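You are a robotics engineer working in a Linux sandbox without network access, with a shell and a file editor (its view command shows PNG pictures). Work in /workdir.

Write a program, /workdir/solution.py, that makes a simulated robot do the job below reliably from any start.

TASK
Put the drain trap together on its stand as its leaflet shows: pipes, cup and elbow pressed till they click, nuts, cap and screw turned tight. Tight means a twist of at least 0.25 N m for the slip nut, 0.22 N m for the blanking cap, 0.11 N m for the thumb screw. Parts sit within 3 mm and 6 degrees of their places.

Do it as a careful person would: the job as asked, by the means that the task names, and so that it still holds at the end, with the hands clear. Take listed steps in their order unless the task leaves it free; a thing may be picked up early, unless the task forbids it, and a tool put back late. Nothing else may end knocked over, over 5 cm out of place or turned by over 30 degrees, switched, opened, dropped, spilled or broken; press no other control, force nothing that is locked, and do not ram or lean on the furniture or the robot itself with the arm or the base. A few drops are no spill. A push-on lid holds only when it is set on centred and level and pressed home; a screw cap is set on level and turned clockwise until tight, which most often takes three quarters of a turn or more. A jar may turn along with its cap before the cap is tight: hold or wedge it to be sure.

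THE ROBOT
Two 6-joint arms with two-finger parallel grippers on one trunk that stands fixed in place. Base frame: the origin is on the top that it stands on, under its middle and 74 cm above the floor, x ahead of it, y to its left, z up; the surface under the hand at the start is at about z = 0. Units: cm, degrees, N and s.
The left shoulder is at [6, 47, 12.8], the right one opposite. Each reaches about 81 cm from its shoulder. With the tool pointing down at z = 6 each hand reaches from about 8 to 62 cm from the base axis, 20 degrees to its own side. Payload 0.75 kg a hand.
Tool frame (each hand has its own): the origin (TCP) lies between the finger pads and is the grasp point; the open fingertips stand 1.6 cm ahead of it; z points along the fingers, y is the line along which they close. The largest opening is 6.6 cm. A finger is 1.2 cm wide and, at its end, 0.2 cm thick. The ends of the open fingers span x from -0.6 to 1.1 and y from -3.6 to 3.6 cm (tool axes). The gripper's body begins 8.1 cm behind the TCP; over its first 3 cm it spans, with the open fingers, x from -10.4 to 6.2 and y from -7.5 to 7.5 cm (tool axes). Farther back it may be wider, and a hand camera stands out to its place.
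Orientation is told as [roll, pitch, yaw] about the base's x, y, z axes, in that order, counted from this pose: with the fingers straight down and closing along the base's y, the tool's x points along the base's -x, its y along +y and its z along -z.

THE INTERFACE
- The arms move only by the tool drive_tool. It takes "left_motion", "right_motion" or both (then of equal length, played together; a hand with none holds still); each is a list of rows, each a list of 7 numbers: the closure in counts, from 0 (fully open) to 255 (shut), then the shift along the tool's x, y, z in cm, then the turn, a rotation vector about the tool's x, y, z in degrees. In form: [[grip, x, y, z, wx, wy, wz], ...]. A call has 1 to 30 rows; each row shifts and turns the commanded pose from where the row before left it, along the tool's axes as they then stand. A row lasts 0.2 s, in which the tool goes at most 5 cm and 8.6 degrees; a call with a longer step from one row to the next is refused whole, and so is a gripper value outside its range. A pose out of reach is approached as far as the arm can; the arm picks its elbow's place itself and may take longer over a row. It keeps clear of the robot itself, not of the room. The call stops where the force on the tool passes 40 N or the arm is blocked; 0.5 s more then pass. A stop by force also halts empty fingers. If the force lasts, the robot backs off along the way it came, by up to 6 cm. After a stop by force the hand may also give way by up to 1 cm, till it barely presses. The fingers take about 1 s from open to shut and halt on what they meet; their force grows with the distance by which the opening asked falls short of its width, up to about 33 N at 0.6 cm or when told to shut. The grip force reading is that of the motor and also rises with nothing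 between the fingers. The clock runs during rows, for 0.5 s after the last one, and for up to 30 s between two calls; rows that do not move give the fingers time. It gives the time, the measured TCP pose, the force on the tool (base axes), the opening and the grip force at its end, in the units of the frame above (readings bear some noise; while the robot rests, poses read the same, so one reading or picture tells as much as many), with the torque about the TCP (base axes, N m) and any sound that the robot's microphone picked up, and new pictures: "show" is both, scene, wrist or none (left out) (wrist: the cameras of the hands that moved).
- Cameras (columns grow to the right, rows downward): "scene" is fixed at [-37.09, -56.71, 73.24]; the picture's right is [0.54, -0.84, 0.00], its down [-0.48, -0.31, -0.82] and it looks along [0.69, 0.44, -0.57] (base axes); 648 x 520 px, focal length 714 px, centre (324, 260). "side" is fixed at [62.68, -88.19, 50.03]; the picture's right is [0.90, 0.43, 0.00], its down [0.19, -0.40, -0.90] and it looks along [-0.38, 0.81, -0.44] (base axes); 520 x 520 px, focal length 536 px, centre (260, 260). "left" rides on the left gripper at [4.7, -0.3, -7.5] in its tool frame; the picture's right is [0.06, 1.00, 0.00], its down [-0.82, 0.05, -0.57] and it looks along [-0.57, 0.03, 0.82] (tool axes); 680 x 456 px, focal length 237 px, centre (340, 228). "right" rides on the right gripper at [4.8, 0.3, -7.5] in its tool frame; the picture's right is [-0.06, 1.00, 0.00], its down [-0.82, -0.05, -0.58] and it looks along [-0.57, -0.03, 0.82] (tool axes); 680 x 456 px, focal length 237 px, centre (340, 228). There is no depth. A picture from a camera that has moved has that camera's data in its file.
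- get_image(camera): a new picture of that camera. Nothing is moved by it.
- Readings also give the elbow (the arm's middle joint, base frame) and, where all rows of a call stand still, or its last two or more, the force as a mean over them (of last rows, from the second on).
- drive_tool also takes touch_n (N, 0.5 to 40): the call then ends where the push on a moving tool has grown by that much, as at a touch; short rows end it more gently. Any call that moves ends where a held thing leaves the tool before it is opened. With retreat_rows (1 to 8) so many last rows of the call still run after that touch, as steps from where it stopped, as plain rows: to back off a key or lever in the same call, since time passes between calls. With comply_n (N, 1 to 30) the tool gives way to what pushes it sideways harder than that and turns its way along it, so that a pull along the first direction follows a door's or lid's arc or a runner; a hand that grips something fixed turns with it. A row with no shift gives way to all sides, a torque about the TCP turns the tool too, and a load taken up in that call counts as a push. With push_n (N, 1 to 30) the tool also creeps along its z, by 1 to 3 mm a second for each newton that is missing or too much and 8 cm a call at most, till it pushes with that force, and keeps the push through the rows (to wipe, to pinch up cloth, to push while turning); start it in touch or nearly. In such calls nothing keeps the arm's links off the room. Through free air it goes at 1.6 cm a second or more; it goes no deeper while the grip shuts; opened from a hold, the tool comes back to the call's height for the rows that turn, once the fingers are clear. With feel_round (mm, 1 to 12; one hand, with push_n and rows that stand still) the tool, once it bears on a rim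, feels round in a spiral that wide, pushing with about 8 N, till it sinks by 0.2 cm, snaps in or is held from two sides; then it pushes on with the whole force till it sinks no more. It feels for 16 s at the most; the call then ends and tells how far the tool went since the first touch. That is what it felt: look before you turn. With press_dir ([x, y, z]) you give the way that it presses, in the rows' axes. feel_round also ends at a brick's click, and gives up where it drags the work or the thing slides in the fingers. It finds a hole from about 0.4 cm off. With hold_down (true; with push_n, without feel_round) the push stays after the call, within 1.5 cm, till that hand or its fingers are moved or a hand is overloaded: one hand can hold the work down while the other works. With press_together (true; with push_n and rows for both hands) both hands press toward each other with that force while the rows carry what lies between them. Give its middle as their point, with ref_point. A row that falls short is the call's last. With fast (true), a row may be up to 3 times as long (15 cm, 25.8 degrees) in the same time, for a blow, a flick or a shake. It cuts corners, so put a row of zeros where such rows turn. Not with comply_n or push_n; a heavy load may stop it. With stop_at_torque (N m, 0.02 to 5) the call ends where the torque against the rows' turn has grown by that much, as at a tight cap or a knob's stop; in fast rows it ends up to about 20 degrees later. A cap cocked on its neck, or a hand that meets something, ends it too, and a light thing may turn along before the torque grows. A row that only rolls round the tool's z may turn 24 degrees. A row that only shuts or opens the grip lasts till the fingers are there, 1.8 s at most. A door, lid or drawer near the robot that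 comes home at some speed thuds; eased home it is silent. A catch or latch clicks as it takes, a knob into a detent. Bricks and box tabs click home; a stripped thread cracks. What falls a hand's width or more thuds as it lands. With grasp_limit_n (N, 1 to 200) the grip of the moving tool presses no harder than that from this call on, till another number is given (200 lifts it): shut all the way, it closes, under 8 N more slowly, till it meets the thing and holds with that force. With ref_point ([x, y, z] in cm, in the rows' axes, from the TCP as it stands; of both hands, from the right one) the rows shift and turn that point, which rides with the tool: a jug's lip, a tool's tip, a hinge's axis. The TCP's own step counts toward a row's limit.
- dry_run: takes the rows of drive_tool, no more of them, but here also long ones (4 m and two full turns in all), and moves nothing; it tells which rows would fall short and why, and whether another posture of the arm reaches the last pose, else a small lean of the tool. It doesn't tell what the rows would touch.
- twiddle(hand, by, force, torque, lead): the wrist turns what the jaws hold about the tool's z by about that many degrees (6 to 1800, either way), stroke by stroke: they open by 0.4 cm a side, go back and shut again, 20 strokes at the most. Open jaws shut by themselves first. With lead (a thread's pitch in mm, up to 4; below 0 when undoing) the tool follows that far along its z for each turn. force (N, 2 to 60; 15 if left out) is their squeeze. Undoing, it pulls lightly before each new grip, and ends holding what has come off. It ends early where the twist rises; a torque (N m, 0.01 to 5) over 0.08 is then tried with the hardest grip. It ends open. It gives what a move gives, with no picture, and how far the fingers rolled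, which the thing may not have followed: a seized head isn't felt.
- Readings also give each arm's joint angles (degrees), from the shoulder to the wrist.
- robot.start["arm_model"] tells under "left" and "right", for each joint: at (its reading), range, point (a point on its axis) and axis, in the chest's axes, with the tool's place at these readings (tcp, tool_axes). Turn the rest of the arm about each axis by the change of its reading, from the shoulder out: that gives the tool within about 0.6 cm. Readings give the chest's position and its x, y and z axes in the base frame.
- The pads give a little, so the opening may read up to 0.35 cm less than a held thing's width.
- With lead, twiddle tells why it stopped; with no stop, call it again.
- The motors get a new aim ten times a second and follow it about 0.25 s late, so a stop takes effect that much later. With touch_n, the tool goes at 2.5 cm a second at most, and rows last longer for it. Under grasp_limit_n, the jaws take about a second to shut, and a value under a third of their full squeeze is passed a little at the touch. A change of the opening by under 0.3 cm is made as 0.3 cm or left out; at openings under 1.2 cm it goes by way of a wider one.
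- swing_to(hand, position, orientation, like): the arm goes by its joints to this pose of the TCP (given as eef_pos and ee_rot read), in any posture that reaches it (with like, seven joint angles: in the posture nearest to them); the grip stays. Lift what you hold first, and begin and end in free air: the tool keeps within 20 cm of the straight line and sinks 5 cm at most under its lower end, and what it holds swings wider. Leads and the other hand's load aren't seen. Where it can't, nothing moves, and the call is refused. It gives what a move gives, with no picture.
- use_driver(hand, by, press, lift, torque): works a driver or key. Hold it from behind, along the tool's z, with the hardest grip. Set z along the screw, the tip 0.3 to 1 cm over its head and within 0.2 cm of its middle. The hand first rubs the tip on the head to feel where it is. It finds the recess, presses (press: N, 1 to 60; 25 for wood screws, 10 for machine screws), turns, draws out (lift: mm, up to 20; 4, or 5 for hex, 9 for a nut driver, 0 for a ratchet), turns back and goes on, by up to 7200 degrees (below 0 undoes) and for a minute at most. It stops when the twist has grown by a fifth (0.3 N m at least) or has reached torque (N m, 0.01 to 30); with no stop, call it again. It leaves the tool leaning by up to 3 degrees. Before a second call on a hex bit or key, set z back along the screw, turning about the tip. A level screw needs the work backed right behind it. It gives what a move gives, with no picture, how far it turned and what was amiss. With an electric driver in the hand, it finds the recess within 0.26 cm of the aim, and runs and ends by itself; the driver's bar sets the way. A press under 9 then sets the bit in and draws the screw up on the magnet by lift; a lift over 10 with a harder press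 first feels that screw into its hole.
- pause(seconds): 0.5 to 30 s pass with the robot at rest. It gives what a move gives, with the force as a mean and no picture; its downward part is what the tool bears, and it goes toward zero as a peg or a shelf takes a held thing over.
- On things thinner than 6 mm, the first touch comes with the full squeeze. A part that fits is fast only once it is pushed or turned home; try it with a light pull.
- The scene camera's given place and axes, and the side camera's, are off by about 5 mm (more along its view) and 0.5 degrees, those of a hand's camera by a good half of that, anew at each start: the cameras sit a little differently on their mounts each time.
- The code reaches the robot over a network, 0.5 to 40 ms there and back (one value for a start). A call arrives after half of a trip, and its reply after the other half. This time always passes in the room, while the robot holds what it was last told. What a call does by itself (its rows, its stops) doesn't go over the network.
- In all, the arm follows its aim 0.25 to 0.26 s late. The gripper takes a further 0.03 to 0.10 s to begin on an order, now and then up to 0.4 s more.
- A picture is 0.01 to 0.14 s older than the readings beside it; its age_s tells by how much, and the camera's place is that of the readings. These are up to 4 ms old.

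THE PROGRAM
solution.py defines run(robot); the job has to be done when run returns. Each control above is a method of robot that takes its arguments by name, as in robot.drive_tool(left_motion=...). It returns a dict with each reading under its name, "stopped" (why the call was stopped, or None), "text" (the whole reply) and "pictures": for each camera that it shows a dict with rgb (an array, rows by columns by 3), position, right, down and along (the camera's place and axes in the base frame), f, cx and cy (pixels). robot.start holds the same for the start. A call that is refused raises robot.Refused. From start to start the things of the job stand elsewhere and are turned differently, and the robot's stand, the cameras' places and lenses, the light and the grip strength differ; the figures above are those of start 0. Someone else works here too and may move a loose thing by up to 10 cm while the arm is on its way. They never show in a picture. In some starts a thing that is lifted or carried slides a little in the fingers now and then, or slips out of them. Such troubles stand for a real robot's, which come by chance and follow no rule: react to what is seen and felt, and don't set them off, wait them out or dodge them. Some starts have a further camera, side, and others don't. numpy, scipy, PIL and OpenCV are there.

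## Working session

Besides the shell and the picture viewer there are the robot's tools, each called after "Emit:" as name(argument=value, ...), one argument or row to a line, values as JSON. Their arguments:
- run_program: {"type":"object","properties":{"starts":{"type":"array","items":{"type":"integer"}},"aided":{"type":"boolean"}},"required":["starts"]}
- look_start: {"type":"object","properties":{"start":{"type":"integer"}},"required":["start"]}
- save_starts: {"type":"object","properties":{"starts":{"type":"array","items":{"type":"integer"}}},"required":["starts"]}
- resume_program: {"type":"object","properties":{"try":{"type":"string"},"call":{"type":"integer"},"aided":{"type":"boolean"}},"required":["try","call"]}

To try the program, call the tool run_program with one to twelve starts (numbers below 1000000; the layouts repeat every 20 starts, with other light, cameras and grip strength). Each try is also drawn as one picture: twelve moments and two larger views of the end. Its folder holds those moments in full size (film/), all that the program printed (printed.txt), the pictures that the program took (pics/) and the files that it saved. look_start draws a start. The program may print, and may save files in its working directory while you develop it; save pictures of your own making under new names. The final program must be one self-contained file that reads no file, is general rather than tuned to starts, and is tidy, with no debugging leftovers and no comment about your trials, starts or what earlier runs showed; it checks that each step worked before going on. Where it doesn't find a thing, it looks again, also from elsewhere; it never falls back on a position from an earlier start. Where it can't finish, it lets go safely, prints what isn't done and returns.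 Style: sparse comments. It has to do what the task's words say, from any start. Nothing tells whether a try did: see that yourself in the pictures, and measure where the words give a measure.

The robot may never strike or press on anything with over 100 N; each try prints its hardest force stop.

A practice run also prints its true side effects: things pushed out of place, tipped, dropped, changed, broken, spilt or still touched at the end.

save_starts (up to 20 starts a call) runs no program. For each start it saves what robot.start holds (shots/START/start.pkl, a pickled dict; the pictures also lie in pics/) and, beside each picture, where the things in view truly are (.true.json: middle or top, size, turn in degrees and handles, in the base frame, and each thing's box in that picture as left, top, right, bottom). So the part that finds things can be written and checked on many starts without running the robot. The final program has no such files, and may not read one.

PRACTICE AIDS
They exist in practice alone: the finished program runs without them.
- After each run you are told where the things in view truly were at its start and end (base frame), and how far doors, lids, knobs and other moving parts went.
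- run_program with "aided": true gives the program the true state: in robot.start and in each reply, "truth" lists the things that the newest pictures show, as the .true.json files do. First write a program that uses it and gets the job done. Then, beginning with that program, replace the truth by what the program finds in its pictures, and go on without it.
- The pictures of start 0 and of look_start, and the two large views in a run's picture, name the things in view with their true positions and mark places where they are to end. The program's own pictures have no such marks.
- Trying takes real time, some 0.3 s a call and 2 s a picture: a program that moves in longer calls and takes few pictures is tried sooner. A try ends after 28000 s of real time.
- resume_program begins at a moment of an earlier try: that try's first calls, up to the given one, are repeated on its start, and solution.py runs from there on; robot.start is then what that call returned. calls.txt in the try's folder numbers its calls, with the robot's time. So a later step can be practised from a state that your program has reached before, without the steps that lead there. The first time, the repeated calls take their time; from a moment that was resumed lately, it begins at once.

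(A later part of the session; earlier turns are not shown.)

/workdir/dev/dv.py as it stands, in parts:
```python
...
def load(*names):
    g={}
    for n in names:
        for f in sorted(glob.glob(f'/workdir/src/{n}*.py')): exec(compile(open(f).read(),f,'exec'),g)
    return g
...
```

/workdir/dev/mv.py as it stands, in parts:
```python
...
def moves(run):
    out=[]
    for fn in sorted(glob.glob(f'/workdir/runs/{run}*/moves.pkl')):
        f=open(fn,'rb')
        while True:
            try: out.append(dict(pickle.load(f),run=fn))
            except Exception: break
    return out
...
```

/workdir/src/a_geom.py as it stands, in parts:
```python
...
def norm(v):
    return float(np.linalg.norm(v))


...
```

```bash
cd /workdir; cat > dev/small.py <<'E'
import sys,pickle,glob;sys.path.insert(0,'/workdir/dev')
from dv import *
import matplotlib;matplotlib.use('Agg');import matplotlib.pyplot as plt
E
python3 -c "import matplotlib" 2>&1 | tail -1
cat > dev/small.py <<'E'
import sys,pickle,glob;sys.path.insert(0,'/workdir/dev')
from dv import *
G=load('a','b','c','d','e')
E_=[]
for f in sorted(glob.glob('/workdir/runs/%s_*/moves.pkl'%sys.argv[1])):
    h=open(f,'rb')
    while True:
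        try: e=pickle.load(h)
        except Exception: break
        if not(e['stopped'] or e['rest']<1 or e['o']): E_.append(e)
rows=[]
for e in E_:
    sh=np.array([6,47 if e['arm']=='left' else -47,12.8]);P=G['chain'](sh,np.array([e['q0'],e['path'][-1],e['q1']]))[0][:,:3,3]
    if np.linalg.norm(P[1]-P[0])<1.2 and P[1][2]>11 and e['force'][2]<8 and np.abs(e['path'][-1]-e['q0']).max()<.06:
        rows.append(np.degrees([e['path'][-1]-e['q0'],e['q1']-e['q0'],e['aim0']-e['q0']-e['slack'],e['aim1']-e['aim0']]))
R=np.array(rows);print(len(R))
for j in range(5):
    s,d,l,a=R[:,:,j].T;print('joint',j)
    for lo,hi in((0,.02),(.02,.05),(.05,.1),(.1,.2),(.2,.5),(.5,3)):
        for name,m in(('same',l*s>0),('rev ',l*s<=0)):
            k=(np.abs(s)>=lo)&(np.abs(s)<hi)&m
            if k.sum()>3: print('   step %.2f-%.2f %s n%3d  err along step: mean %5.2f sd %.2f  p10 %5.2f p90 %5.2f | lead0 %.2f'%(lo,hi,name,k.sum(),*[f(((d-s)*np.sign(s))[k]) for f in(np.mean,np.std,lambda x:np.percentile(x,10),lambda x:np.percentile(x,90))],np.mean((l*np.sign(s))[k])))
E
python3 dev/small.py 033
```

```text
ModuleNotFoundError: No module named 'matplotlib'
835
joint 0
   step 0.00-0.02 same n 87  err along step: mean  0.02 sd 0.05  p10 -0.02 p90  0.08 | lead0 0.10
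   step 0.00-0.02 rev  n 98  err along step: mean -0.02 sd 0.03  p10 -0.06 p90  0.01 | lead0 -0.08
   step 0.02-0.05 same n115  err along step: mean  0.02 sd 0.05  p10 -0.03 p90  0.10 | lead0 0.11
   step 0.02-0.05 rev  n109  err along step: mean -0.04 sd 0.04  p10 -0.08 p90  0.00 | lead0 -0.07
   step 0.05-0.10 same n149  err along step: mean -0.01 sd 0.05  p10 -0.08 p90  0.06 | lead0 0.13
   step 0.05-0.10 rev  n 82  err along step: mean -0.05 sd 0.06  p10 -0.11 p90  0.02 | lead0 -0.07
   step 0.10-0.20 same n 90  err along step: mean  0.00 sd 0.08  p10 -0.10 p90  0.12 | lead0 0.15
   step 0.10-0.20 rev  n 46  err along step: mean -0.04 sd 0.07  p10 -0.11 p90  0.07 | lead0 -0.07
   step 0.20-0.50 same n 31  err along step: mean -0.07 sd 0.09  p10 -0.16 p90  0.08 | lead0 0.13
   step 0.20-0.50 rev  n 15  err along step: mean -0.02 sd 0.06  p10 -0.09 p90  0.06 | lead0 -0.08
   step 0.50-3.00 same n  8  err along step: mean -0.06 sd 0.10  p10 -0.16 p90  0.05 | lead0 0.10
   step 0.50-3.00 rev  n  5  err along step: mean -0.09 sd 0.11  p10 -0.22 p90  0.03 | lead0 -0.07
joint 1
   step 0.00-0.02 same n 22  err along step: mean  0.10 sd 0.14  p10 -0.02 p90  0.19 | lead0 0.77
   step 0.00-0.02 rev  n 26  err along step: mean -0.07 sd 0.11  p10 -0.20 p90  0.06 | lead0 -0.76
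   step 0.02-0.05 same n 28  err along step: mean  0.02 sd 0.11  p10 -0.10 p90  0.16 | lead0 0.92
   step 0.02-0.05 rev  n 29  err along step: mean -0.04 sd 0.13  p10 -0.15 p90  0.04 | lead0 -0.75
   step 0.05-0.10 same n 70  err along step: mean  0.01 sd 0.19  p10 -0.12 p90  0.13 | lead0 0.84
   step 0.05-0.10 rev  n 38  err along step: mean -0.04 sd 0.14  p10 -0.20 p90  0.13 | lead0 -0.71
   step 0.10-0.20 same n127  err along step: mean -0.03 sd 0.19  p10 -0.19 p90  0.17 | lead0 0.92
   step 0.10-0.20 rev  n 66  err along step: mean -0.03 sd 0.21  p10 -0.23 p90  0.15 | lead0 -0.70
   step 0.20-0.50 same n199  err along step: mean -0.12 sd 0.23  p10 -0.34 p90  0.16 | lead0 1.03
   step 0.20-0.50 rev  n 48  err along step: mean -0.18 sd 0.24  p10 -0.44 p90  0.07 | lead0 -0.68
   step 0.50-3.00 same n129  err along step: mean -0.32 sd 0.32  p10 -0.66 p90  0.09 | lead0 1.20
   step 0.50-3.00 rev  n 53  err along step: mean -0.51 sd 0.40  p10 -0.94 p90 -0.03 | lead0 -0.63
joint 2
   step 0.00-0.02 same n 20  err along step: mean  0.19 sd 0.36  p10 -0.08 p90  0.67 | lead0 0.37
   step 0.00-0.02 rev  n 12  err along step: mean -0.17 sd 0.22  p10 -0.40 p90 -0.01 | lead0 -0.31
   step 0.02-0.05 same n 27  err along step: mean  0.17 sd 0.24  p10 -0.09 p90  0.55 | lead0 0.35
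   step 0.02-0.05 rev  n 28  err along step: mean -0.03 sd 0.26  p10 -0.26 p90  0.07 | lead0 -0.28
   step 0.05-0.10 same n 32  err along step: mean  0.24 sd 0.29  p10 -0.06 p90  0.62 | lead0 0.34
   step 0.05-0.10 rev  n 33  err along step: mean -0.08 sd 0.23  p10 -0.28 p90  0.08 | lead0 -0.32
   step 0.10-0.20 same n 81  err along step: mean  0.14 sd 0.39  p10 -0.13 p90  0.37 | lead0 0.40
   step 0.10-0.20 rev  n 68  err along step: mean  0.05 sd 0.31  p10 -0.21 p90  0.39 | lead0 -0.26
   step 0.20-0.50 same n109  err along step: mean  0.05 sd 0.44  p10 -0.38 p90  0.49 | lead0 0.46
   step 0.20-0.50 rev  n140  err along step: mean  0.07 sd 0.38  p10 -0.31 p90  0.54 | lead0 -0.24
   step 0.50-3.00 same n132  err along step: mean  0.10 sd 0.63  p10 -0.57 p90  1.01 | lead0 0.45
   step 0.50-3.00 rev  n151  err along step: mean  0.25 sd 0.62  p10 -0.41 p90  0.96 | lead0 -0.25
joint 3
   step 0.00-0.02 same n 31  err along step: mean  0.09 sd 0.12  p10 -0.04 p90  0.26 | lead0 0.16
   step 0.00-0.02 rev  n 42  err along step: mean -0.06 sd 0.13  p10 -0.26 p90  0.07 | lead0 -0.16
   step 0.02-0.05 same n 54  err along step: mean  0.11 sd 0.16  p10 -0.05 p90  0.33 | lead0 0.19
   step 0.02-0.05 rev  n 37  err along step: mean -0.05 sd 0.14  p10 -0.19 p90  0.07 | lead0 -0.16
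   step 0.05-0.10 same n 69  err along step: mean  0.07 sd 0.13  p10 -0.07 p90  0.26 | lead0 0.19
   step 0.05-0.10 rev  n 76  err along step: mean  0.04 sd 0.13  p10 -0.08 p90  0.24 | lead0 -0.14
   step 0.10-0.20 same n 88  err along step: mean  0.07 sd 0.16  p10 -0.13 p90  0.30 | lead0 0.24
   step 0.10-0.20 rev  n128  err along step: mean  0.08 sd 0.17  p10 -0.12 p90  0.30 | lead0 -0.12
   step 0.20-0.50 same n 86  err along step: mean  0.02 sd 0.18  p10 -0.21 p90  0.21 | lead0 0.21
   step 0.20-0.50 rev  n167  err along step: mean  0.13 sd 0.18  p10 -0.07 p90  0.36 | lead0 -0.14
   step 0.50-3.00 same n 30  err along step: mean -0.04 sd 0.23  p10 -0.32 p90  0.19 | lead0 0.23
   step 0.50-3.00 rev  n 27  err along step: mean  0.12 sd 0.24  p10 -0.05 p90  0.37 | lead0 -0.12
joint 4
   step 0.00-0.02 same n 16  err along step: mean  0.18 sd 0.28  p10 -0.05 p90  0.54 | lead0 0.25
   step 0.00-0.02 rev  n 17  err along step: mean -0.32 sd 0.36  p10 -0.50 p90 -0.04 | lead0 -0.29
   step 0.02-0.05 same n 27  err along step: mean  0.29 sd 0.29  p10 -0.01 p90  0.71 | lead0 0.27
   step 0.02-0.05 rev  n 21  err along step: mean -0.08 sd 0.13  p10 -0.24 p90  0.08 | lead0 -0.24
   step 0.05-0.10 same n 28  err along step: mean  0.13 sd 0.25  p10 -0.19 p90  0.49 | lead0 0.29
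   step 0.05-0.10 rev  n 34  err along step: mean  0.01 sd 0.27  p10 -0.30 p90  0.34 | lead0 -0.24
   step 0.10-0.20 same n 64  err along step: mean  0.17 sd 0.27  p10 -0.14 p90  0.51 | lead0 0.32
   step 0.10-0.20 rev  n 98  err along step: mean  0.13 sd 0.30  p10 -0.23 p90  0.49 | lead0 -0.20
   step 0.20-0.50 same n 98  err along step: mean  0.17 sd 0.35  p10 -0.27 p90  0.69 | lead0 0.31
   step 0.20-0.50 rev  n183  err along step: mean  0.19 sd 0.31  p10 -0.21 p90  0.54 | lead0 -0.19
   step 0.50-3.00 same n 96  err along step: mean  0.06 sd 0.47  p10 -0.47 p90  0.51 | lead0 0.30
   step 0.50-3.00 rev  n152  err along step: mean  0.27 sd 0.42  p10 -0.21 p90  0.83 | lead0 -0.16
```

```bash
cd /workdir; python3 dev/sv.py 033_start7 918,925,933,940,949,957,971,974 4 45
```

```text
(no output)
```

```bash
cd /workdir; wc -l src/*.py; ls dev runs | head -120
```

```text
   113 src/a_geom.py
   176 src/b_shapes.py
   186 src/c_fit.py
    57 src/d_hand.py
    53 src/e_kin.py
   137 src/f_parts.py
   235 src/g_arm.py
   167 src/h_cell.py
   276 src/i_find.py
   145 src/j_plan.py
   156 src/k_handle.py
   196 src/l_fit.py
    91 src/m_job.py
  1988 total
dev:
c1.py
cal.pkl
ck.py
d1.py
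d2.py
d3.py
d4.py
d5.py
d6.py
d7.py
dr.py
dr2.py
dv.py
e1.py
e2.py
e3.py
e4.py
e5.py
ed.py
el.py
fing.py
fing2.py
g1.py
h1.py
harness.py
kin.py
kp.py
lg.sh
lib0.py
m1.py
mk.sh
mock.py
mock2.py
mont.py
mv.py
mv2.py
mvs.py
o1.py
o2.py
o3.py
p1.py
p2.py
p3.py
small.py
src_v1
src_v2
src_v3
standviews.pkl
stiff.py
sv.py
t1.py
views.pkl
w1.py
w2.py
w3.py
w4.py
w5.py
w6.py
x1.py
x10.py
x2.py
x3.py
x4.py
x5.py
x6.py
x7.py
x8.py
x9.py

runs:
002_start0
003_start3
004_start11
004_start13
004_start3
004_start7
005_start3
005_start7
006_start3
006_start7
007_start3
007_start7
008_start7
009_start7
010_start3
010_start7
011_start7
012_start0
012_start12
012_start7
013_start7
014_start7
015_start7
016_start7
017_start7
018_start7
019_start7
020_start7
021_start7
022_start7
023_start7
024_start7
025_start7
026_start7
027_start7
028_start7
029_start7
030_start7
031_start7
032_start0
032_start1
032_start10
032_start11
032_start2
032_start3
032_start4
032_start5
032_start6
032_start7
```

View /workdir/v/s.png

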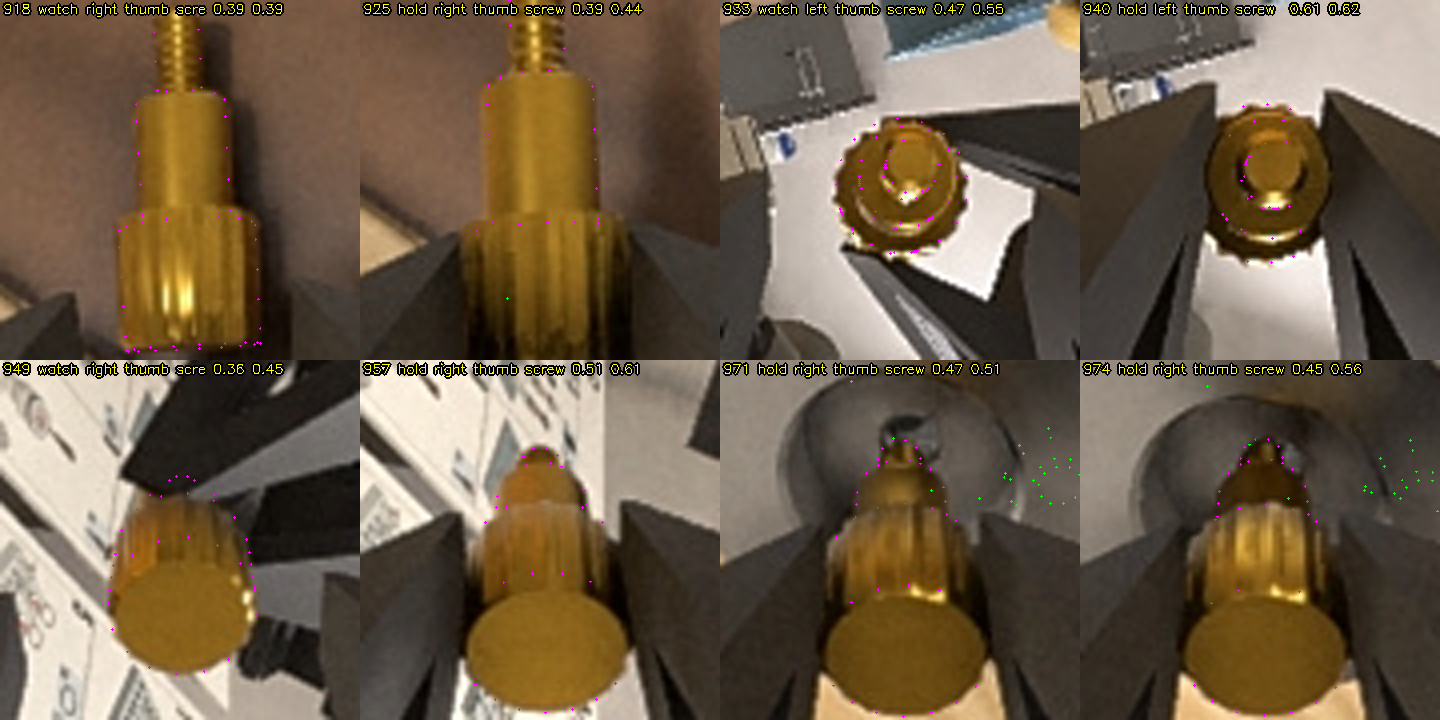

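```bash
cd /workdir/src; cat a_geom.py b_shapes.py c_fit.py d_hand.py e_kin.py
```

```text
"""Assembles the drain trap on its stand in the order of its leaflet. Units: cm, radians, N."""
import itertools
import math
import os
import re

for _name in ("OMP_NUM_THREADS", "OPENBLAS_NUM_THREADS"):
    os.environ.setdefault(_name, "1")

import cv2
import numpy as np
from scipy.optimize import linear_sum_assignment
from scipy.spatial import ConvexHull

cv2.setNumThreads(1)
DEG = math.pi / 180
EX, EY, EZ = np.eye(3)
HANDS = ("left", "right")


def note(*words):
    pass


class Trouble(Exception):
    """A step did not work; the caller may try again."""


# ---------------------------------------------------------------- geometry

def norm(v):
    return float(np.linalg.norm(v))


def unit(v):
    return np.asarray(v, float) / max(norm(v), 1e-12)


def cross(a, b):
    return np.array([a[1] * b[2] - a[2] * b[1], a[2] * b[0] - a[0] * b[2], a[0] * b[1] - a[1] * b[0]])


def angle(a, b):
    return math.atan2(norm(cross(a, b)), float(np.dot(a, b)))


def wrap(a):
    return (a + math.pi) % (2 * math.pi) - math.pi


def rot(v):
    return cv2.Rodrigues(np.asarray(v, float))[0]


def rotvec(R):
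    v = np.array([R[2, 1] - R[1, 2], R[0, 2] - R[2, 0], R[1, 0] - R[0, 1]]) / 2
    c = (np.trace(R) - 1) / 2
    if c < -0.9:
        return cv2.Rodrigues(np.ascontiguousarray(R))[0].ravel()
    return unit(v) * math.atan2(norm(v), c)


def align(a, b):
    """The least rotation that takes direction a to direction b."""
    axis = cross(a, b)
    if norm(axis) < 1e-9:
        axis = cross(a, EX if abs(a[0]) < 0.8 else EY)
    return rot(unit(axis) * angle(a, b))


def pose(p=(0, 0, 0), R=None):
    T = np.eye(4)
    T[:3, 3] = p
    if R is not None:
        T[:3, :3] = R
    return T


def inv(T):
    return pose(-T[:3, :3].T @ T[:3, 3], T[:3, :3].T)


def apply(T, X):
    return np.asarray(X, float) @ T[:3, :3].T + T[:3, 3]


def shifted(T, v):
    T = T.copy()
    T[..., :3, 3] += v
    return T


def twist(d, centre):
    """The motion that turns by d[3:] about centre and shifts by d[:3]."""
    R = rot(d[3:])
    return pose(centre + d[:3] - R @ centre, R)


def untwist(T, centre):
    return np.r_[apply(T, centre) - centre, rotvec(T[:3, :3])]


def apart(A, B):
    return norm(A[:3, 3] - B[:3, 3]), norm(rotvec(A[:3, :3].T @ B[:3, :3]))


def spread(shift, turn, R=None):
    """A pose covariance from deviations (cm and degrees) along the axes R."""
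    C = np.diag(np.r_[np.ones(3) * shift, np.ones(3) * turn * DEG] ** 2)
    if R is not None:
        B = np.kron(np.eye(2), R)
        C = B @ C @ B.T
    return C


# ---------------------------------------------------------------- shapes

class Lathe:
    """A turned solid about z. Its outline lists (radius, height[, edge weight]), outside going up."""

    def __init__(self, outline, at=None):
        self.at = np.eye(4) if at is None else at
        self.weight = np.array([p[2] if len(p) > 2 else 1.0 for p in outline])
        self.a = np.array([p[:2] for p in outline], float)
        self.b = np.roll(self.a, -1, 0)
        d = self.b - self.a
        self.normal = np.c_[d[:, 1], -d[:, 0]] / np.linalg.norm(d, axis=1)[:, None]
        self.out = self.normal + np.roll(self.normal, 1, 0)
        self.real = np.maximum(self.a[:, 0], self.b[:, 0]) > 0
        a, d = self.a[self.real], d[self.real]
        dz = np.where(np.abs(d[:, 1]) < 1e-3, 1e-3, d[:, 1])
        self.slope = d[:, 0] / dz
        self.base = a[:, 0] - self.slope * a[:, 1]
        self.low, self.high = np.minimum(a[:, 1], a[:, 1] + dz), np.maximum(a[:, 1], a[:, 1] + dz)
        self.centre = np.array([0, 0, (self.a[:, 1].min() + self.a[:, 1].max()) / 2])
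        self.radius = np.hypot(self.a[:, 0], self.a[:, 1] - self.centre[2]).max() + 0.01

    def hit(self, o, d):
        k, r = self.slope, self.base + self.slope * o[2]
        dz = d[:, 2:]
        A = (d[:, :1] ** 2 + d[:, 1:2] ** 2) - (k * dz) ** 2 + 1e-12
        B = (d[:, :1] * o[0] + d[:, 1:2] * o[1]) - k * r * dz
        D = B * B - A * (o[0] ** 2 + o[1] ** 2 - r * r)
        root = np.sqrt(np.maximum(D, 0))
        best = np.full(len(d), np.inf)
        for t in ((-B - root) / A, (root - B) / A):
            z = o[2] + t * dz
            best = np.minimum(best, np.where((D > 0) & (t > 0) & (z >= self.low) & (z <= self.high), t, np.inf).min(1))
        return best

    def distance(self, P):
        a, d = self.a[self.real], (self.b - self.a)[self.real]
        r, z = np.hypot(P[:, :1], P[:, 1:2]) - a[:, 0], P[:, 2:] - a[:, 1]
        s = np.clip((r * d[:, 0] + z * d[:, 1]) / (d * d).sum(1), 0, 1)
        inside = (((z < 0) != (z < d[:, 1])) & (r < z * self.slope)).sum(1) % 2
        return np.sqrt(((r - s * d[:, 0]) ** 2 + (z - s * d[:, 1]) ** 2).min(1)) * (1 - 2 * inside)

    def skin(self, step):
        points = []
        for a, b, n in zip(self.a, self.b, self.normal):
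            count = int(norm(b - a) / step) + 1 if n[0] > 0.5 else 1
            for r, z in a + np.arange(count)[:, None] / count * (b - a):
                th = np.linspace(0, 2 * math.pi, max(int(2 * math.pi * r / step), 1), endpoint=False)
                points.append(np.c_[r * np.cos(th), r * np.sin(th), z + 0 * th])
        return apply(self.at, np.concatenate(points))

    def edges(self, eye, step):
        """Points, tangents, outward nudges and weights of the rims and of the outline seen from eye."""
        parts = []
        for (r, z), out, w in zip(self.a, self.out, self.weight):
            if r > 0 and w > 0:
                n = int(min(max(2 * math.pi * r / step, 10), 72))
                th = np.arange(n) * (2 * math.pi / n)
                c, s, one = np.cos(th), np.sin(th), np.ones(n)
                parts.append(np.stack([r * c, r * s, z * one, -s, c, 0 * one, out[0] * c, out[0] * s, out[1] * one, w * one], 1))
        rho, facing = max(math.hypot(eye[0], eye[1]), 1e-6), math.atan2(eye[1], eye[0])
        for a, b, n in zip(self.a, self.b, self.normal):
            length = math.hypot(*(b - a))
            if n[0] < 0.2 or length < 0.5 * step or a[0] + b[0] == 0:
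                continue
            c = (a[0] - n[1] * (eye[2] - a[1]) / n[0]) / rho
            if abs(c) < 1:
                m = int(min(max(length / step, 1), 30))
                rz = a + ((np.arange(m) + 0.5) / m)[:, None] * (b - a)
                t = (b - a) / length
                for th in (facing - math.acos(c), facing + math.acos(c)):
                    c1, s1 = math.cos(th), math.sin(th)
                    rest = np.tile([t[0] * c1, t[0] * s1, t[1], n[0] * c1, n[0] * s1, n[1], 1.0], (m, 1))
                    parts.append(np.column_stack([rz[:, 0] * c1, rz[:, 0] * s1, rz[:, 1], rest]))
        return np.concatenate(parts) if parts else np.zeros((0, 10))


class Box:
    """A block between two corners; top, foot and sides weight its edges."""

    def __init__(self, low, high, top=1.0, foot=0.5, sides=0.0, at=None):
        self.at = np.eye(4) if at is None else at
        self.low, self.high = np.array(low, float), np.array(high, float)
        self.weights = top, foot, sides
        self.centre = (self.low + self.high) / 2
        self.radius = norm(self.high - self.low) / 2 + 0.01

    def hit(self, o, d):
        d = np.where(np.abs(d) < 1e-9, 1e-9, d)
        a, b = (self.low - o) / d, (self.high - o) / d
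        near, far = np.minimum(a, b).max(1), np.maximum(a, b).min(1)
        return np.where((near < far) & (near > 0), near, np.inf)

    def distance(self, P):
        d = np.maximum(self.low - P, P - self.high)
        return np.linalg.norm(np.maximum(d, 0), axis=1) + np.minimum(d.max(1), 0)

    def edges(self, eye, step):
        half, parts = (self.high - self.low) / 2, []
        for i, j, k in ((0, 1, 2), (1, 0, 2), (2, 0, 1)):
            n = int(min(max(half[i] / step, 2), 1500))
            for sj in (-1, 1):
                for sk in (-1, 1):
                    w = self.weights[2 if i == 2 else 0 if sk > 0 else 1]
                    if w > 0:
                        e = np.zeros((n, 10))
                        e[:, i] = half[i] * ((np.arange(n) + 0.5) * 2 / n - 1)
                        e[:, j], e[:, k] = sj * half[j], sk * half[k]
                        e[:, :3] += self.centre
                        e[:, 3 + i], e[:, 6 + j], e[:, 6 + k], e[:, 9] = 1, sj, sk, w
                        parts.append(e)
        return np.concatenate(parts) if parts else np.zeros((0, 10))


class Hull:
    """The convex solid round some points."""

    def __init__(self, points):
        self.at, self.centre = np.eye(4), np.mean(points, 0)
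        self.radius = np.linalg.norm(points - self.centre, axis=1).max() + 0.01
        self.planes = np.unique(ConvexHull(points).equations.round(3), axis=0)

    def hit(self, o, d):
        closing = d @ self.planes[:, :3].T
        t = -(self.planes[:, :3] @ o + self.planes[:, 3]) / np.where(np.abs(closing) < 1e-9, 1e-9, closing)
        near, far = np.where(closing < 0, t, -np.inf).max(1), np.where(closing >= 0, t, np.inf).min(1)
        return np.where((near < far) & (near > 0), near, np.inf)

    def distance(self, P):
        return (P @ self.planes[:, :3].T + self.planes[:, 3]).max(1)


def rod(a, b, r, w=0.0):
    a, b = np.array(a, float), np.array(b, float)
    n = norm(b - a)
    return Lathe([(0, 0), (r, 0, w), (r, n, w), (0, n)], pose(a, align(EZ, b - a)))


def place(shapes, T):
    return [(s, T @ s.at) for s in shapes]


def cast(solids, eye, d):
    """For rays eye + t * d, the least t at which each meets one of the placed shapes."""
    t = np.full(len(d), np.inf)
    dd = np.einsum("ij,ij->i", d, d)
    for shape, T in solids:
        c = T[:3, :3] @ shape.centre + T[:3, 3] - eye
        near = np.flatnonzero(c @ c - (d @ c) ** 2 / dd < shape.radius ** 2)
        if len(near):
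            t[near] = np.minimum(t[near], shape.hit((eye - T[:3, 3]) @ T[:3, :3], d[near] @ T[:3, :3]))
    return t


def clearance(solids, P, radii=0.0, far=2.0):
    """For sets of balls P (sets, balls, 3), each set's least distance to the placed shapes, up to far."""
    flat = P.reshape(-1, 3)
    r = np.broadcast_to(radii, P.shape[:-1]).ravel()
    best, square, reach = np.full(len(flat), far), np.einsum("ij,ij->i", flat, flat), r + far
    for shape, T in solids:
        c = T[:3, :3] @ shape.centre + T[:3, 3]
        near = np.flatnonzero(square - 2 * flat @ c + c @ c < (shape.radius + reach) ** 2)
        if len(near):
            best[near] = np.minimum(best[near], shape.distance((flat[near] - T[:3, 3]) @ T[:3, :3]) - r[near])
    return best.reshape(P.shape[:-1]).min(-1)


def spread_over(T, X):
    """Points X (m, 3) under each of the poses T (n, 4, 4)."""
    return X @ np.swapaxes(T[:, :3, :3], 1, 2) + T[:, None, :3, 3]


def place_all(solids, T):
    return [(shape, T @ at) for shape, at in solids]


# ---------------------------------------------------------------- pictures and edge fitting

class View:
    """One picture with its camera's pose T; free marks the pixels that no finger covers."""

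    def __init__(self, picture, T=None):
        self.rgb = picture["rgb"]
        self.f, self.c = picture["f"], np.array([picture["cx"], picture["cy"]]) - 0.5
        if T is None:
            u, _, vt = np.linalg.svd(np.column_stack([picture[k] for k in ("right", "down", "along")]))
            T = pose(picture["position"], u @ vt)
        self.T = T
        self.free = np.zeros(self.rgb.shape[:2], np.uint8)
        self.free[2:-2, 2:-2] = 1
        self._tensor = self._maps = None
        self.ignored = ()

    @property
    def eye(self):
        return self.T[:3, 3]

    def project(self, X):
        P = (np.asarray(X) - self.eye) @ self.T[:3, :3]
        return P[..., :2] / np.maximum(P[..., 2:], 0.3) * self.f + self.c, P[..., 2]

    def rays(self, uv):
        uv = np.asarray(uv, float)
        return np.concatenate([(uv - self.c) / self.f, np.ones(uv.shape[:-1] + (1,))], -1) @ self.T[:3, :3].T

    def on_level(self, uv, z):
        d = self.rays(uv)
        return self.eye + d * (z - self.eye[2]) / np.minimum(d[..., 2:], -1e-3)

    def look_up(self, image, uv):
        ij = np.clip(np.rint(uv).astype(int), 0, [image.shape[1] - 1, image.shape[0] - 1])
        return image[ij[..., 1], ij[..., 0]]

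    def tensor(self):
        if self._tensor is None:
            img = cv2.GaussianBlur(np.sqrt(self.rgb.astype(np.float32) + 40) * 26, (0, 0), 0.6)
            gx, gy = (cv2.Scharr(img, -1, i, 1 - i, scale=1 / 32) for i in (1, 0))
            mean = np.full((1, 3), 1 / 3, np.float32)
            self._tensor = cv2.merge([cv2.transform(a * b, mean) for a, b in ((gx, gx), (gx, gy), (gy, gy))])
            for u, v in self.ignored:
                cv2.circle(self._tensor, (int(u), int(v)), 2, (0, 0, 0), -1)
        return self._tensor

    def maps(self):
        """Half-size maps of how near an edge of each of eight directions is."""
        if self._maps is None:
            J = self.tensor()
            a, b = J[..., 0] - J[..., 2], 2 * J[..., 1]
            size = np.sqrt(a * a + b * b)
            ridge = size > 0.75 * cv2.dilate(size, np.ones((3, 3), np.uint8))
            strength = (size / (size + 40) * ridge * self.free).astype(np.float32)
            a, b = a / (size + 1e-6), b / (size + 1e-6)
            maps = []
            for k in range(8):
                m = strength * np.clip(3 * (a * math.cos(k * math.pi / 4) + b * math.sin(k * math.pi / 4)) - 1.8, 0, 1)
                m = cv2.dilate(m, np.ones((3, 3), np.uint8))[::2, ::2]
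                maps.append(np.maximum(m, 0.6 * cv2.dilate(m, np.ones((3, 3), np.uint8))))
            self._maps = np.array(maps)
        return self._maps

    def lighten(self):
        self._tensor = self._maps = None

    def edges(self, solids, blockers=(), step=3.0):
        """The visible edge points of placed shapes: places, tangents and weights."""
        found = []
        for shape, T in solids:
            eye = (self.eye - T[:3, 3]) @ T[:3, :3]
            e = shape.edges(eye, step * max(norm(eye - shape.centre), 6) / self.f)
            e[:, :9] = (e[:, :9].reshape(-1, 3) @ T[:3, :3].T).reshape(-1, 9)
            e[:, :3] += T[:3, 3]
            found.append(e)
        e = np.concatenate(found)
        uv, depth = self.project(e[:, :3])
        e = e[(depth > 2) & (self.look_up(self.free, uv) > 0)]
        e = e[cast(list(solids) + list(blockers), self.eye, e[:, :3] + 0.012 * e[:, 6:9] - self.eye) > 0.999]
        return e[:, :3], e[:, 3:6], e[:, 9]

    def lines(self, X, tangent, centre):
        """Pixels, edge normals, and how the pixels move with a twist about centre."""
        uv, depth = self.project(X)
        R = self.T[:3, :3]
        G = (R.T[None, :2] * self.f - (uv - self.c)[:, :, None] * R[:, 2]) / depth[:, None, None]
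        t = np.einsum("nij,nj->ni", G, tangent)
        n = np.c_[-t[:, 1], t[:, 0]] / (np.linalg.norm(t, axis=1)[:, None] + 1e-9)
        return uv, n, np.concatenate([G, np.cross((X - centre)[:, None], G)], 2)

    def peaks(self, uv, n, reach):
        """Offsets and strengths of the four best edges along each normal."""
        d = np.arange(-reach - 1, reach + 2, dtype=np.float32)
        at = (uv[:, None] + d[:, None] * n[:, None]).astype(np.float32)
        J = cv2.remap(self.tensor(), at, None, cv2.INTER_LINEAR, borderMode=cv2.BORDER_REPLICATE)
        nx, ny = n[:, :1], n[:, 1:]
        across = J[..., 0] * nx * nx + 2 * J[..., 1] * nx * ny + J[..., 2] * ny * ny
        g = np.sqrt(np.maximum(across, 0))
        clean = np.maximum(3 * across - 2 * (J[..., 0] + J[..., 2]), 0)[:, 1:-1]
        a, b, c = g[:, :-2], g[:, 1:-1], g[:, 2:]
        strength = ((b >= a) & (b > c)) * clean / (clean + 25) * (0.6 + 0.4 * clean / (clean + 300))
        strength = strength * cv2.remap(self.free, at, None, cv2.INTER_NEAREST)[:, 1:-1]
        offset = d[1:-1] + np.clip(0.5 * (c - a) / np.maximum(2 * b - a - c, 1e-6), -0.5, 0.5)
        best = np.argsort(-strength, 1)[:, :4]
        return np.take_along_axis(offset, best, 1), np.take_along_axis(strength, best, 1)


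class Fit:
    def __init__(self, T, C=None, score=0.0, count=0, cost=0.0):
        self.T, self.C, self.score, self.count, self.cost = T, C, score, count, cost


def refine(views, edges_of, T, C, start=None, reach=6, rounds=3):
    """Moves a model from start till its edges lie on the pictures'; (T, C) is what was known before."""
    centre, info = T[:3, 3].copy(), np.linalg.inv(C)
    now = T if start is None else start
    fit = Fit(now, C)
    for left in range(rounds, 0, -1):
        rows = []
        for view in views:
            X, tangent, w = edges_of(view, now)
            if len(X):
                uv, n, G = view.lines(X, tangent, centre)
                rows.append((np.einsum("ni,nij->nj", n, G), w, *view.peaks(uv, n, 3 + (reach if left > 1 else 0))))
        if not rows:
            return Fit(now, C)
        J, w, offset, strength = (np.concatenate(a) for a in zip(*rows))
        gone, d = untwist(now @ inv(T), centre), np.zeros(6)
        widest = max(0.5 * reach * (left - 1) / max(rounds - 1, 1), 1.0)
        for sigma in np.geomspace(widest, max(0.5 * widest, 0.7), 5):
            r = offset - (J @ d)[:, None]
            like = strength * np.exp(-0.5 * (r / sigma) ** 2)
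            share = like / (0.15 + like.sum(1, keepdims=True)) * (w / (2.0 * sigma ** 2 + 1.0))[:, None]
            H = info + (J * share.sum(1)[:, None]).T @ J
            d = np.linalg.solve(H, J.T @ (share * offset).sum(1) - info @ gone)
        now = twist(d, centre) @ now
        match = (strength * np.exp(-0.5 * (offset - (J @ d)[:, None]) ** 2)).max(1)
        fit = Fit(now, np.linalg.inv(H), float(match @ w / w.sum()), float(w.sum()), float((gone + d) @ info @ (gone + d)))
    return fit


def search(views, edges_of, T, C, tries=1500, keep=3, reach=4):
    """Like refine, for a model that may lie many pixels off: samples the uncertainty first."""
    centre, rng = T[:3, 3], np.random.default_rng(0)
    root, tables = np.linalg.cholesky(C), []
    for view in views:
        X, tangent, w = edges_of(view, T)
        if len(X):
            k = np.linspace(0, len(X) - 1, min(len(X), 220)).astype(int)
            uv, n, G = view.lines(X[k], tangent[k], centre)
            way = np.rint(np.arctan2(n[:, 1], n[:, 0]) * 8 / math.pi).astype(int) % 8
            tables.append((view.maps(), way, (uv / 2 + 0.5).astype(np.float32), (G @ root / 2).astype(np.float32),
                           w[k] * len(X) / len(k)))
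    if not tables:
        return Fit(T, C)
    total = sum(t[4].sum() for t in tables)

    def merit(Z):
        value = 0
        for maps, way, uv, G, w in tables:
            ij = ((G.reshape(-1, 6) @ Z.T.astype(np.float32)).reshape(len(G), 2, -1) + uv[:, :, None]).astype(np.int32)
            value = value + w @ maps[way[:, None], np.clip(ij[:, 1], 0, maps.shape[1] - 1), np.clip(ij[:, 0], 0, maps.shape[2] - 1)]
        return value / total - 0.004 * (Z * Z).sum(1)

    G = np.concatenate([t[3] for t in tables]).reshape(-1, 6)
    value, vectors = np.linalg.eigh(G.T @ G * 2 / len(G))
    pixels = 2 * np.sqrt(np.maximum(value, 1e-9))
    Z = rng.normal(size=(tries, 6)) * np.where(pixels > 2.5, 1.2, 0) @ vectors.T
    Z[0] = 0
    for jitter in (3.0, 2.0, 1.2):
        Z = Z[np.argsort(-merit(Z))[:40]]
        steps = rng.normal(size=(400, 6)) * np.minimum(jitter / pixels, 0.5) @ vectors.T
        Z = np.r_[Z, np.repeat(Z, 10, 0) + steps]
    chosen = []
    for z in Z[np.argsort(-merit(Z))[:120]]:
        if len(chosen) < keep and all(norm((z - other) @ vectors * pixels) > 3.5 for other in chosen):
            chosen.append(z)
    fits = [refine(views, edges_of, T, C, twist(root @ z, centre) @ T, reach) for z in chosen]
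    return max(fits, key=lambda fit: fit.score - 0.003 * fit.cost)


def edges_for(shapes, blockers=(), step=3.0):
    return lambda view, T: view.edges(place(shapes, T), blockers, step)


# ---------------------------------------------------------------- the hand

# Points of one finger in tool axes, with y counted outward from its gripping face.
FINGER_EDGES = np.array([[(0.67, 0, 1.555), (0.0, 0, 1.535)], [(-0.18, 0.017, 1.26), (-2.37, 0.63, -4.77)],
                         [(0.96, -0.03, 1.49), (1.81, 1.84, -2.73)]])
FINGER_HULL = np.array([(0.85, 0, 1.58), (-0.15, 0, 1.55), (-2.7, 0.7, -5.7), (2.25, 2.4, -4.0), (1.95, 0.55, -3.85),
                        (2.55, 0.6, -5.9), (2.5, 7, -4.8), (-2.7, 7, -6.5)])


def finger_points(points, gap, side):
    return (points + [0, gap / 2, 0]) * [1, side, 1]


def finger_edges(view, T):
    X, tangent = [], []
    for side in (-1, 1):
        for (a, b), n in zip(finger_points(FINGER_EDGES, view.gap, side), (10, 40, 30)):
            X.append(np.linspace(a, b, n))
            tangent.append(np.tile(unit(b - a), (n, 1)))
    X = np.concatenate(X)
    return apply(T, X), np.concatenate(tangent) @ T[:3, :3].T, np.ones(len(X))


def hand_view(picture, mount, tool, gap):
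    view = View(picture, mount)
    for side in (-1, 1):
        hull = cv2.convexHull(np.rint(view.project(finger_points(FINGER_HULL, gap, side))[0]).astype(np.int32))
        cv2.fillConvexPoly(view.free, hull, 0)
        cv2.polylines(view.free, [hull], True, 0, 5)
    view.T = tool @ mount
    return view


# Sections of a finger: z, least and most x, least and most y.
SECTIONS = np.array([(1.56, -0.2, 0.85, 0, 0.2), (0.8, -0.45, 1.05, 0.03, 0.55), (0, -0.65, 1.25, 0.1, 0.85), (-1, -1, 1.45, 0.2, 1.3),
                     (-2, -1.4, 1.65, 0.3, 1.75), (-3.2, -1.8, 2.0, 0.4, 2.25), (-4.7, -2.4, 2.55, 0.55, 2.6), (-6.6, -2.4, 2.4, 0.55, 2.6)])
FINGER = np.array([(x, y, s[0]) for s in SECTIONS for x, y in ((s[1], s[3]), (s[2], s[3]), (s[1], s[4]), (s[2], s[4]),
                                                               ((s[1] + s[2]) / 2, s[4]))])
FINGER_SOLIDS = {side: Hull(FINGER * [1, side, 1]) for side in (-1, 1)}
BODY_SOLIDS = [Box((-2.3, -7.6, -10.6), (2.3, 7.6, -7.6)), Box((-3.6, -2.6, -22), (2.6, 2.6, -10.6)), Box((2.3, -0.8, -9.3), (6.3, 0.8, -7.2)),
               Box((-12.3, -2.3, -15), (-3.6, 2.3, -9.9))]
BODY_BALLS = np.array([(x, y, -9.1, 2.0) for x in (-0.7, 0.7) for y in (-6.2, -4, -2, 0, 2, 4, 6.2)] + [
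    (-9.2, 0, -12.4, 3.7), (-4.5, 0, -12.5, 2.4), (5.2, 0, -8.2, 1.3), (3.3, 0, -8.5, 1.1), (-0.7, 0, -12.5, 3.3), (0, 0, -16.5, 3.6),
    (0, 0, -20, 4.2)])


def hand_balls(gap):
    """Centres and radii, with a margin, of balls that cover the hand."""
    margin = 0.08 + 0.06 * (1.56 - FINGER[:, 2])
    return (np.vstack([finger_points(FINGER, gap, -1), finger_points(FINGER, gap, 1), BODY_BALLS[:, :3]]),
            np.r_[margin, margin, BODY_BALLS[:, 3] + 0.5])


def hand_solids(T, gap):
    return place(BODY_SOLIDS, T) + [(solid, T @ pose((0, side * gap / 2, 0))) for side, solid in FINGER_SOLIDS.items()]


# ---------------------------------------------------------------- arm kinematics

UPPER, FORE, WRIST = np.array([5.955, 0, 30.0]), 30.0, 19.98
LIMITS = np.array([(-75, 75), (-100, 68), (20, 138), (-170, 170), (-102, 123), (-171, 171)]) * DEG
DOWN = np.diag([-1.0, 1.0, -1.0])


def turns(axis, a):
    """Rotation matrices about one coordinate axis for an array of angles."""
    a = np.asarray(a, float)
    R = np.zeros(a.shape + (3, 3))
    i, j = (axis + 1) % 3, (axis + 2) % 3
    R[..., axis, axis] = 1
    R[..., i, i] = R[..., j, j] = np.cos(a)
    R[..., j, i] = np.sin(a)
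    R[..., i, j] = -R[..., j, i]
    return R


def chain(shoulder, q):
    """Tool poses, elbows, wrists and joint axes for joint angles q (..., 6)."""
    q = np.asarray(q, float)
    pan = turns(2, q[..., 0])
    fore = pan @ turns(1, q[..., 1] + q[..., 2])
    rolled = fore @ turns(2, q[..., 3])
    R = rolled @ turns(1, q[..., 4]) @ turns(2, q[..., 5])
    elbow = shoulder + pan @ turns(1, q[..., 1]) @ UPPER
    wrist = elbow + FORE * fore[..., 2]
    T = np.zeros(q.shape[:-1] + (4, 4))
    T[..., :3, :3], T[..., :3, 3], T[..., 3, 3] = R, wrist + WRIST * R[..., 2], 1
    axes = np.stack([pan[..., 2], pan[..., 1], pan[..., 1], fore[..., 2], rolled[..., 1], R[..., 2]], -2)
    return T, elbow, wrist, axes


def jacobian(shoulder, q):
    T, elbow, wrist, axes = chain(shoulder, q)
    levers = T[:3, 3] - np.array([shoulder, shoulder, elbow, wrist, wrist, wrist])
    return np.c_[np.cross(axes, levers), axes].T


def solve(shoulder, T, flip=False):
    """Joint angles for tool poses T (..., 4, 4); beyond reach the elbow comes out under its limit."""
    w = T[..., :3, 3] - WRIST * T[..., :3, 2] - shoulder
    r, upper, lean = np.hypot(w[..., 0], w[..., 1]), norm(UPPER), math.atan2(UPPER[0], UPPER[2])
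    bend = np.arccos(np.clip((r * r + w[..., 2] ** 2 - upper ** 2 - FORE ** 2) / (2 * upper * FORE), -1, 1))
    q0 = np.arctan2(w[..., 1], w[..., 0])
    q1 = np.arctan2(r, w[..., 2]) - np.arctan2(FORE * np.sin(bend), upper + FORE * np.cos(bend)) - lean
    R = np.swapaxes(turns(2, q0) @ turns(1, q1 + bend + lean), -1, -2) @ T[..., :3, :3]
    s = -1 if flip else 1
    return np.stack([q0, q1, bend + lean, np.arctan2(s * R[..., 1, 2], s * R[..., 0, 2]),
                     s * np.arccos(np.clip(R[..., 2, 2], -1, 1)), np.arctan2(s * R[..., 2, 1], -s * R[..., 2, 0])], -1)
```

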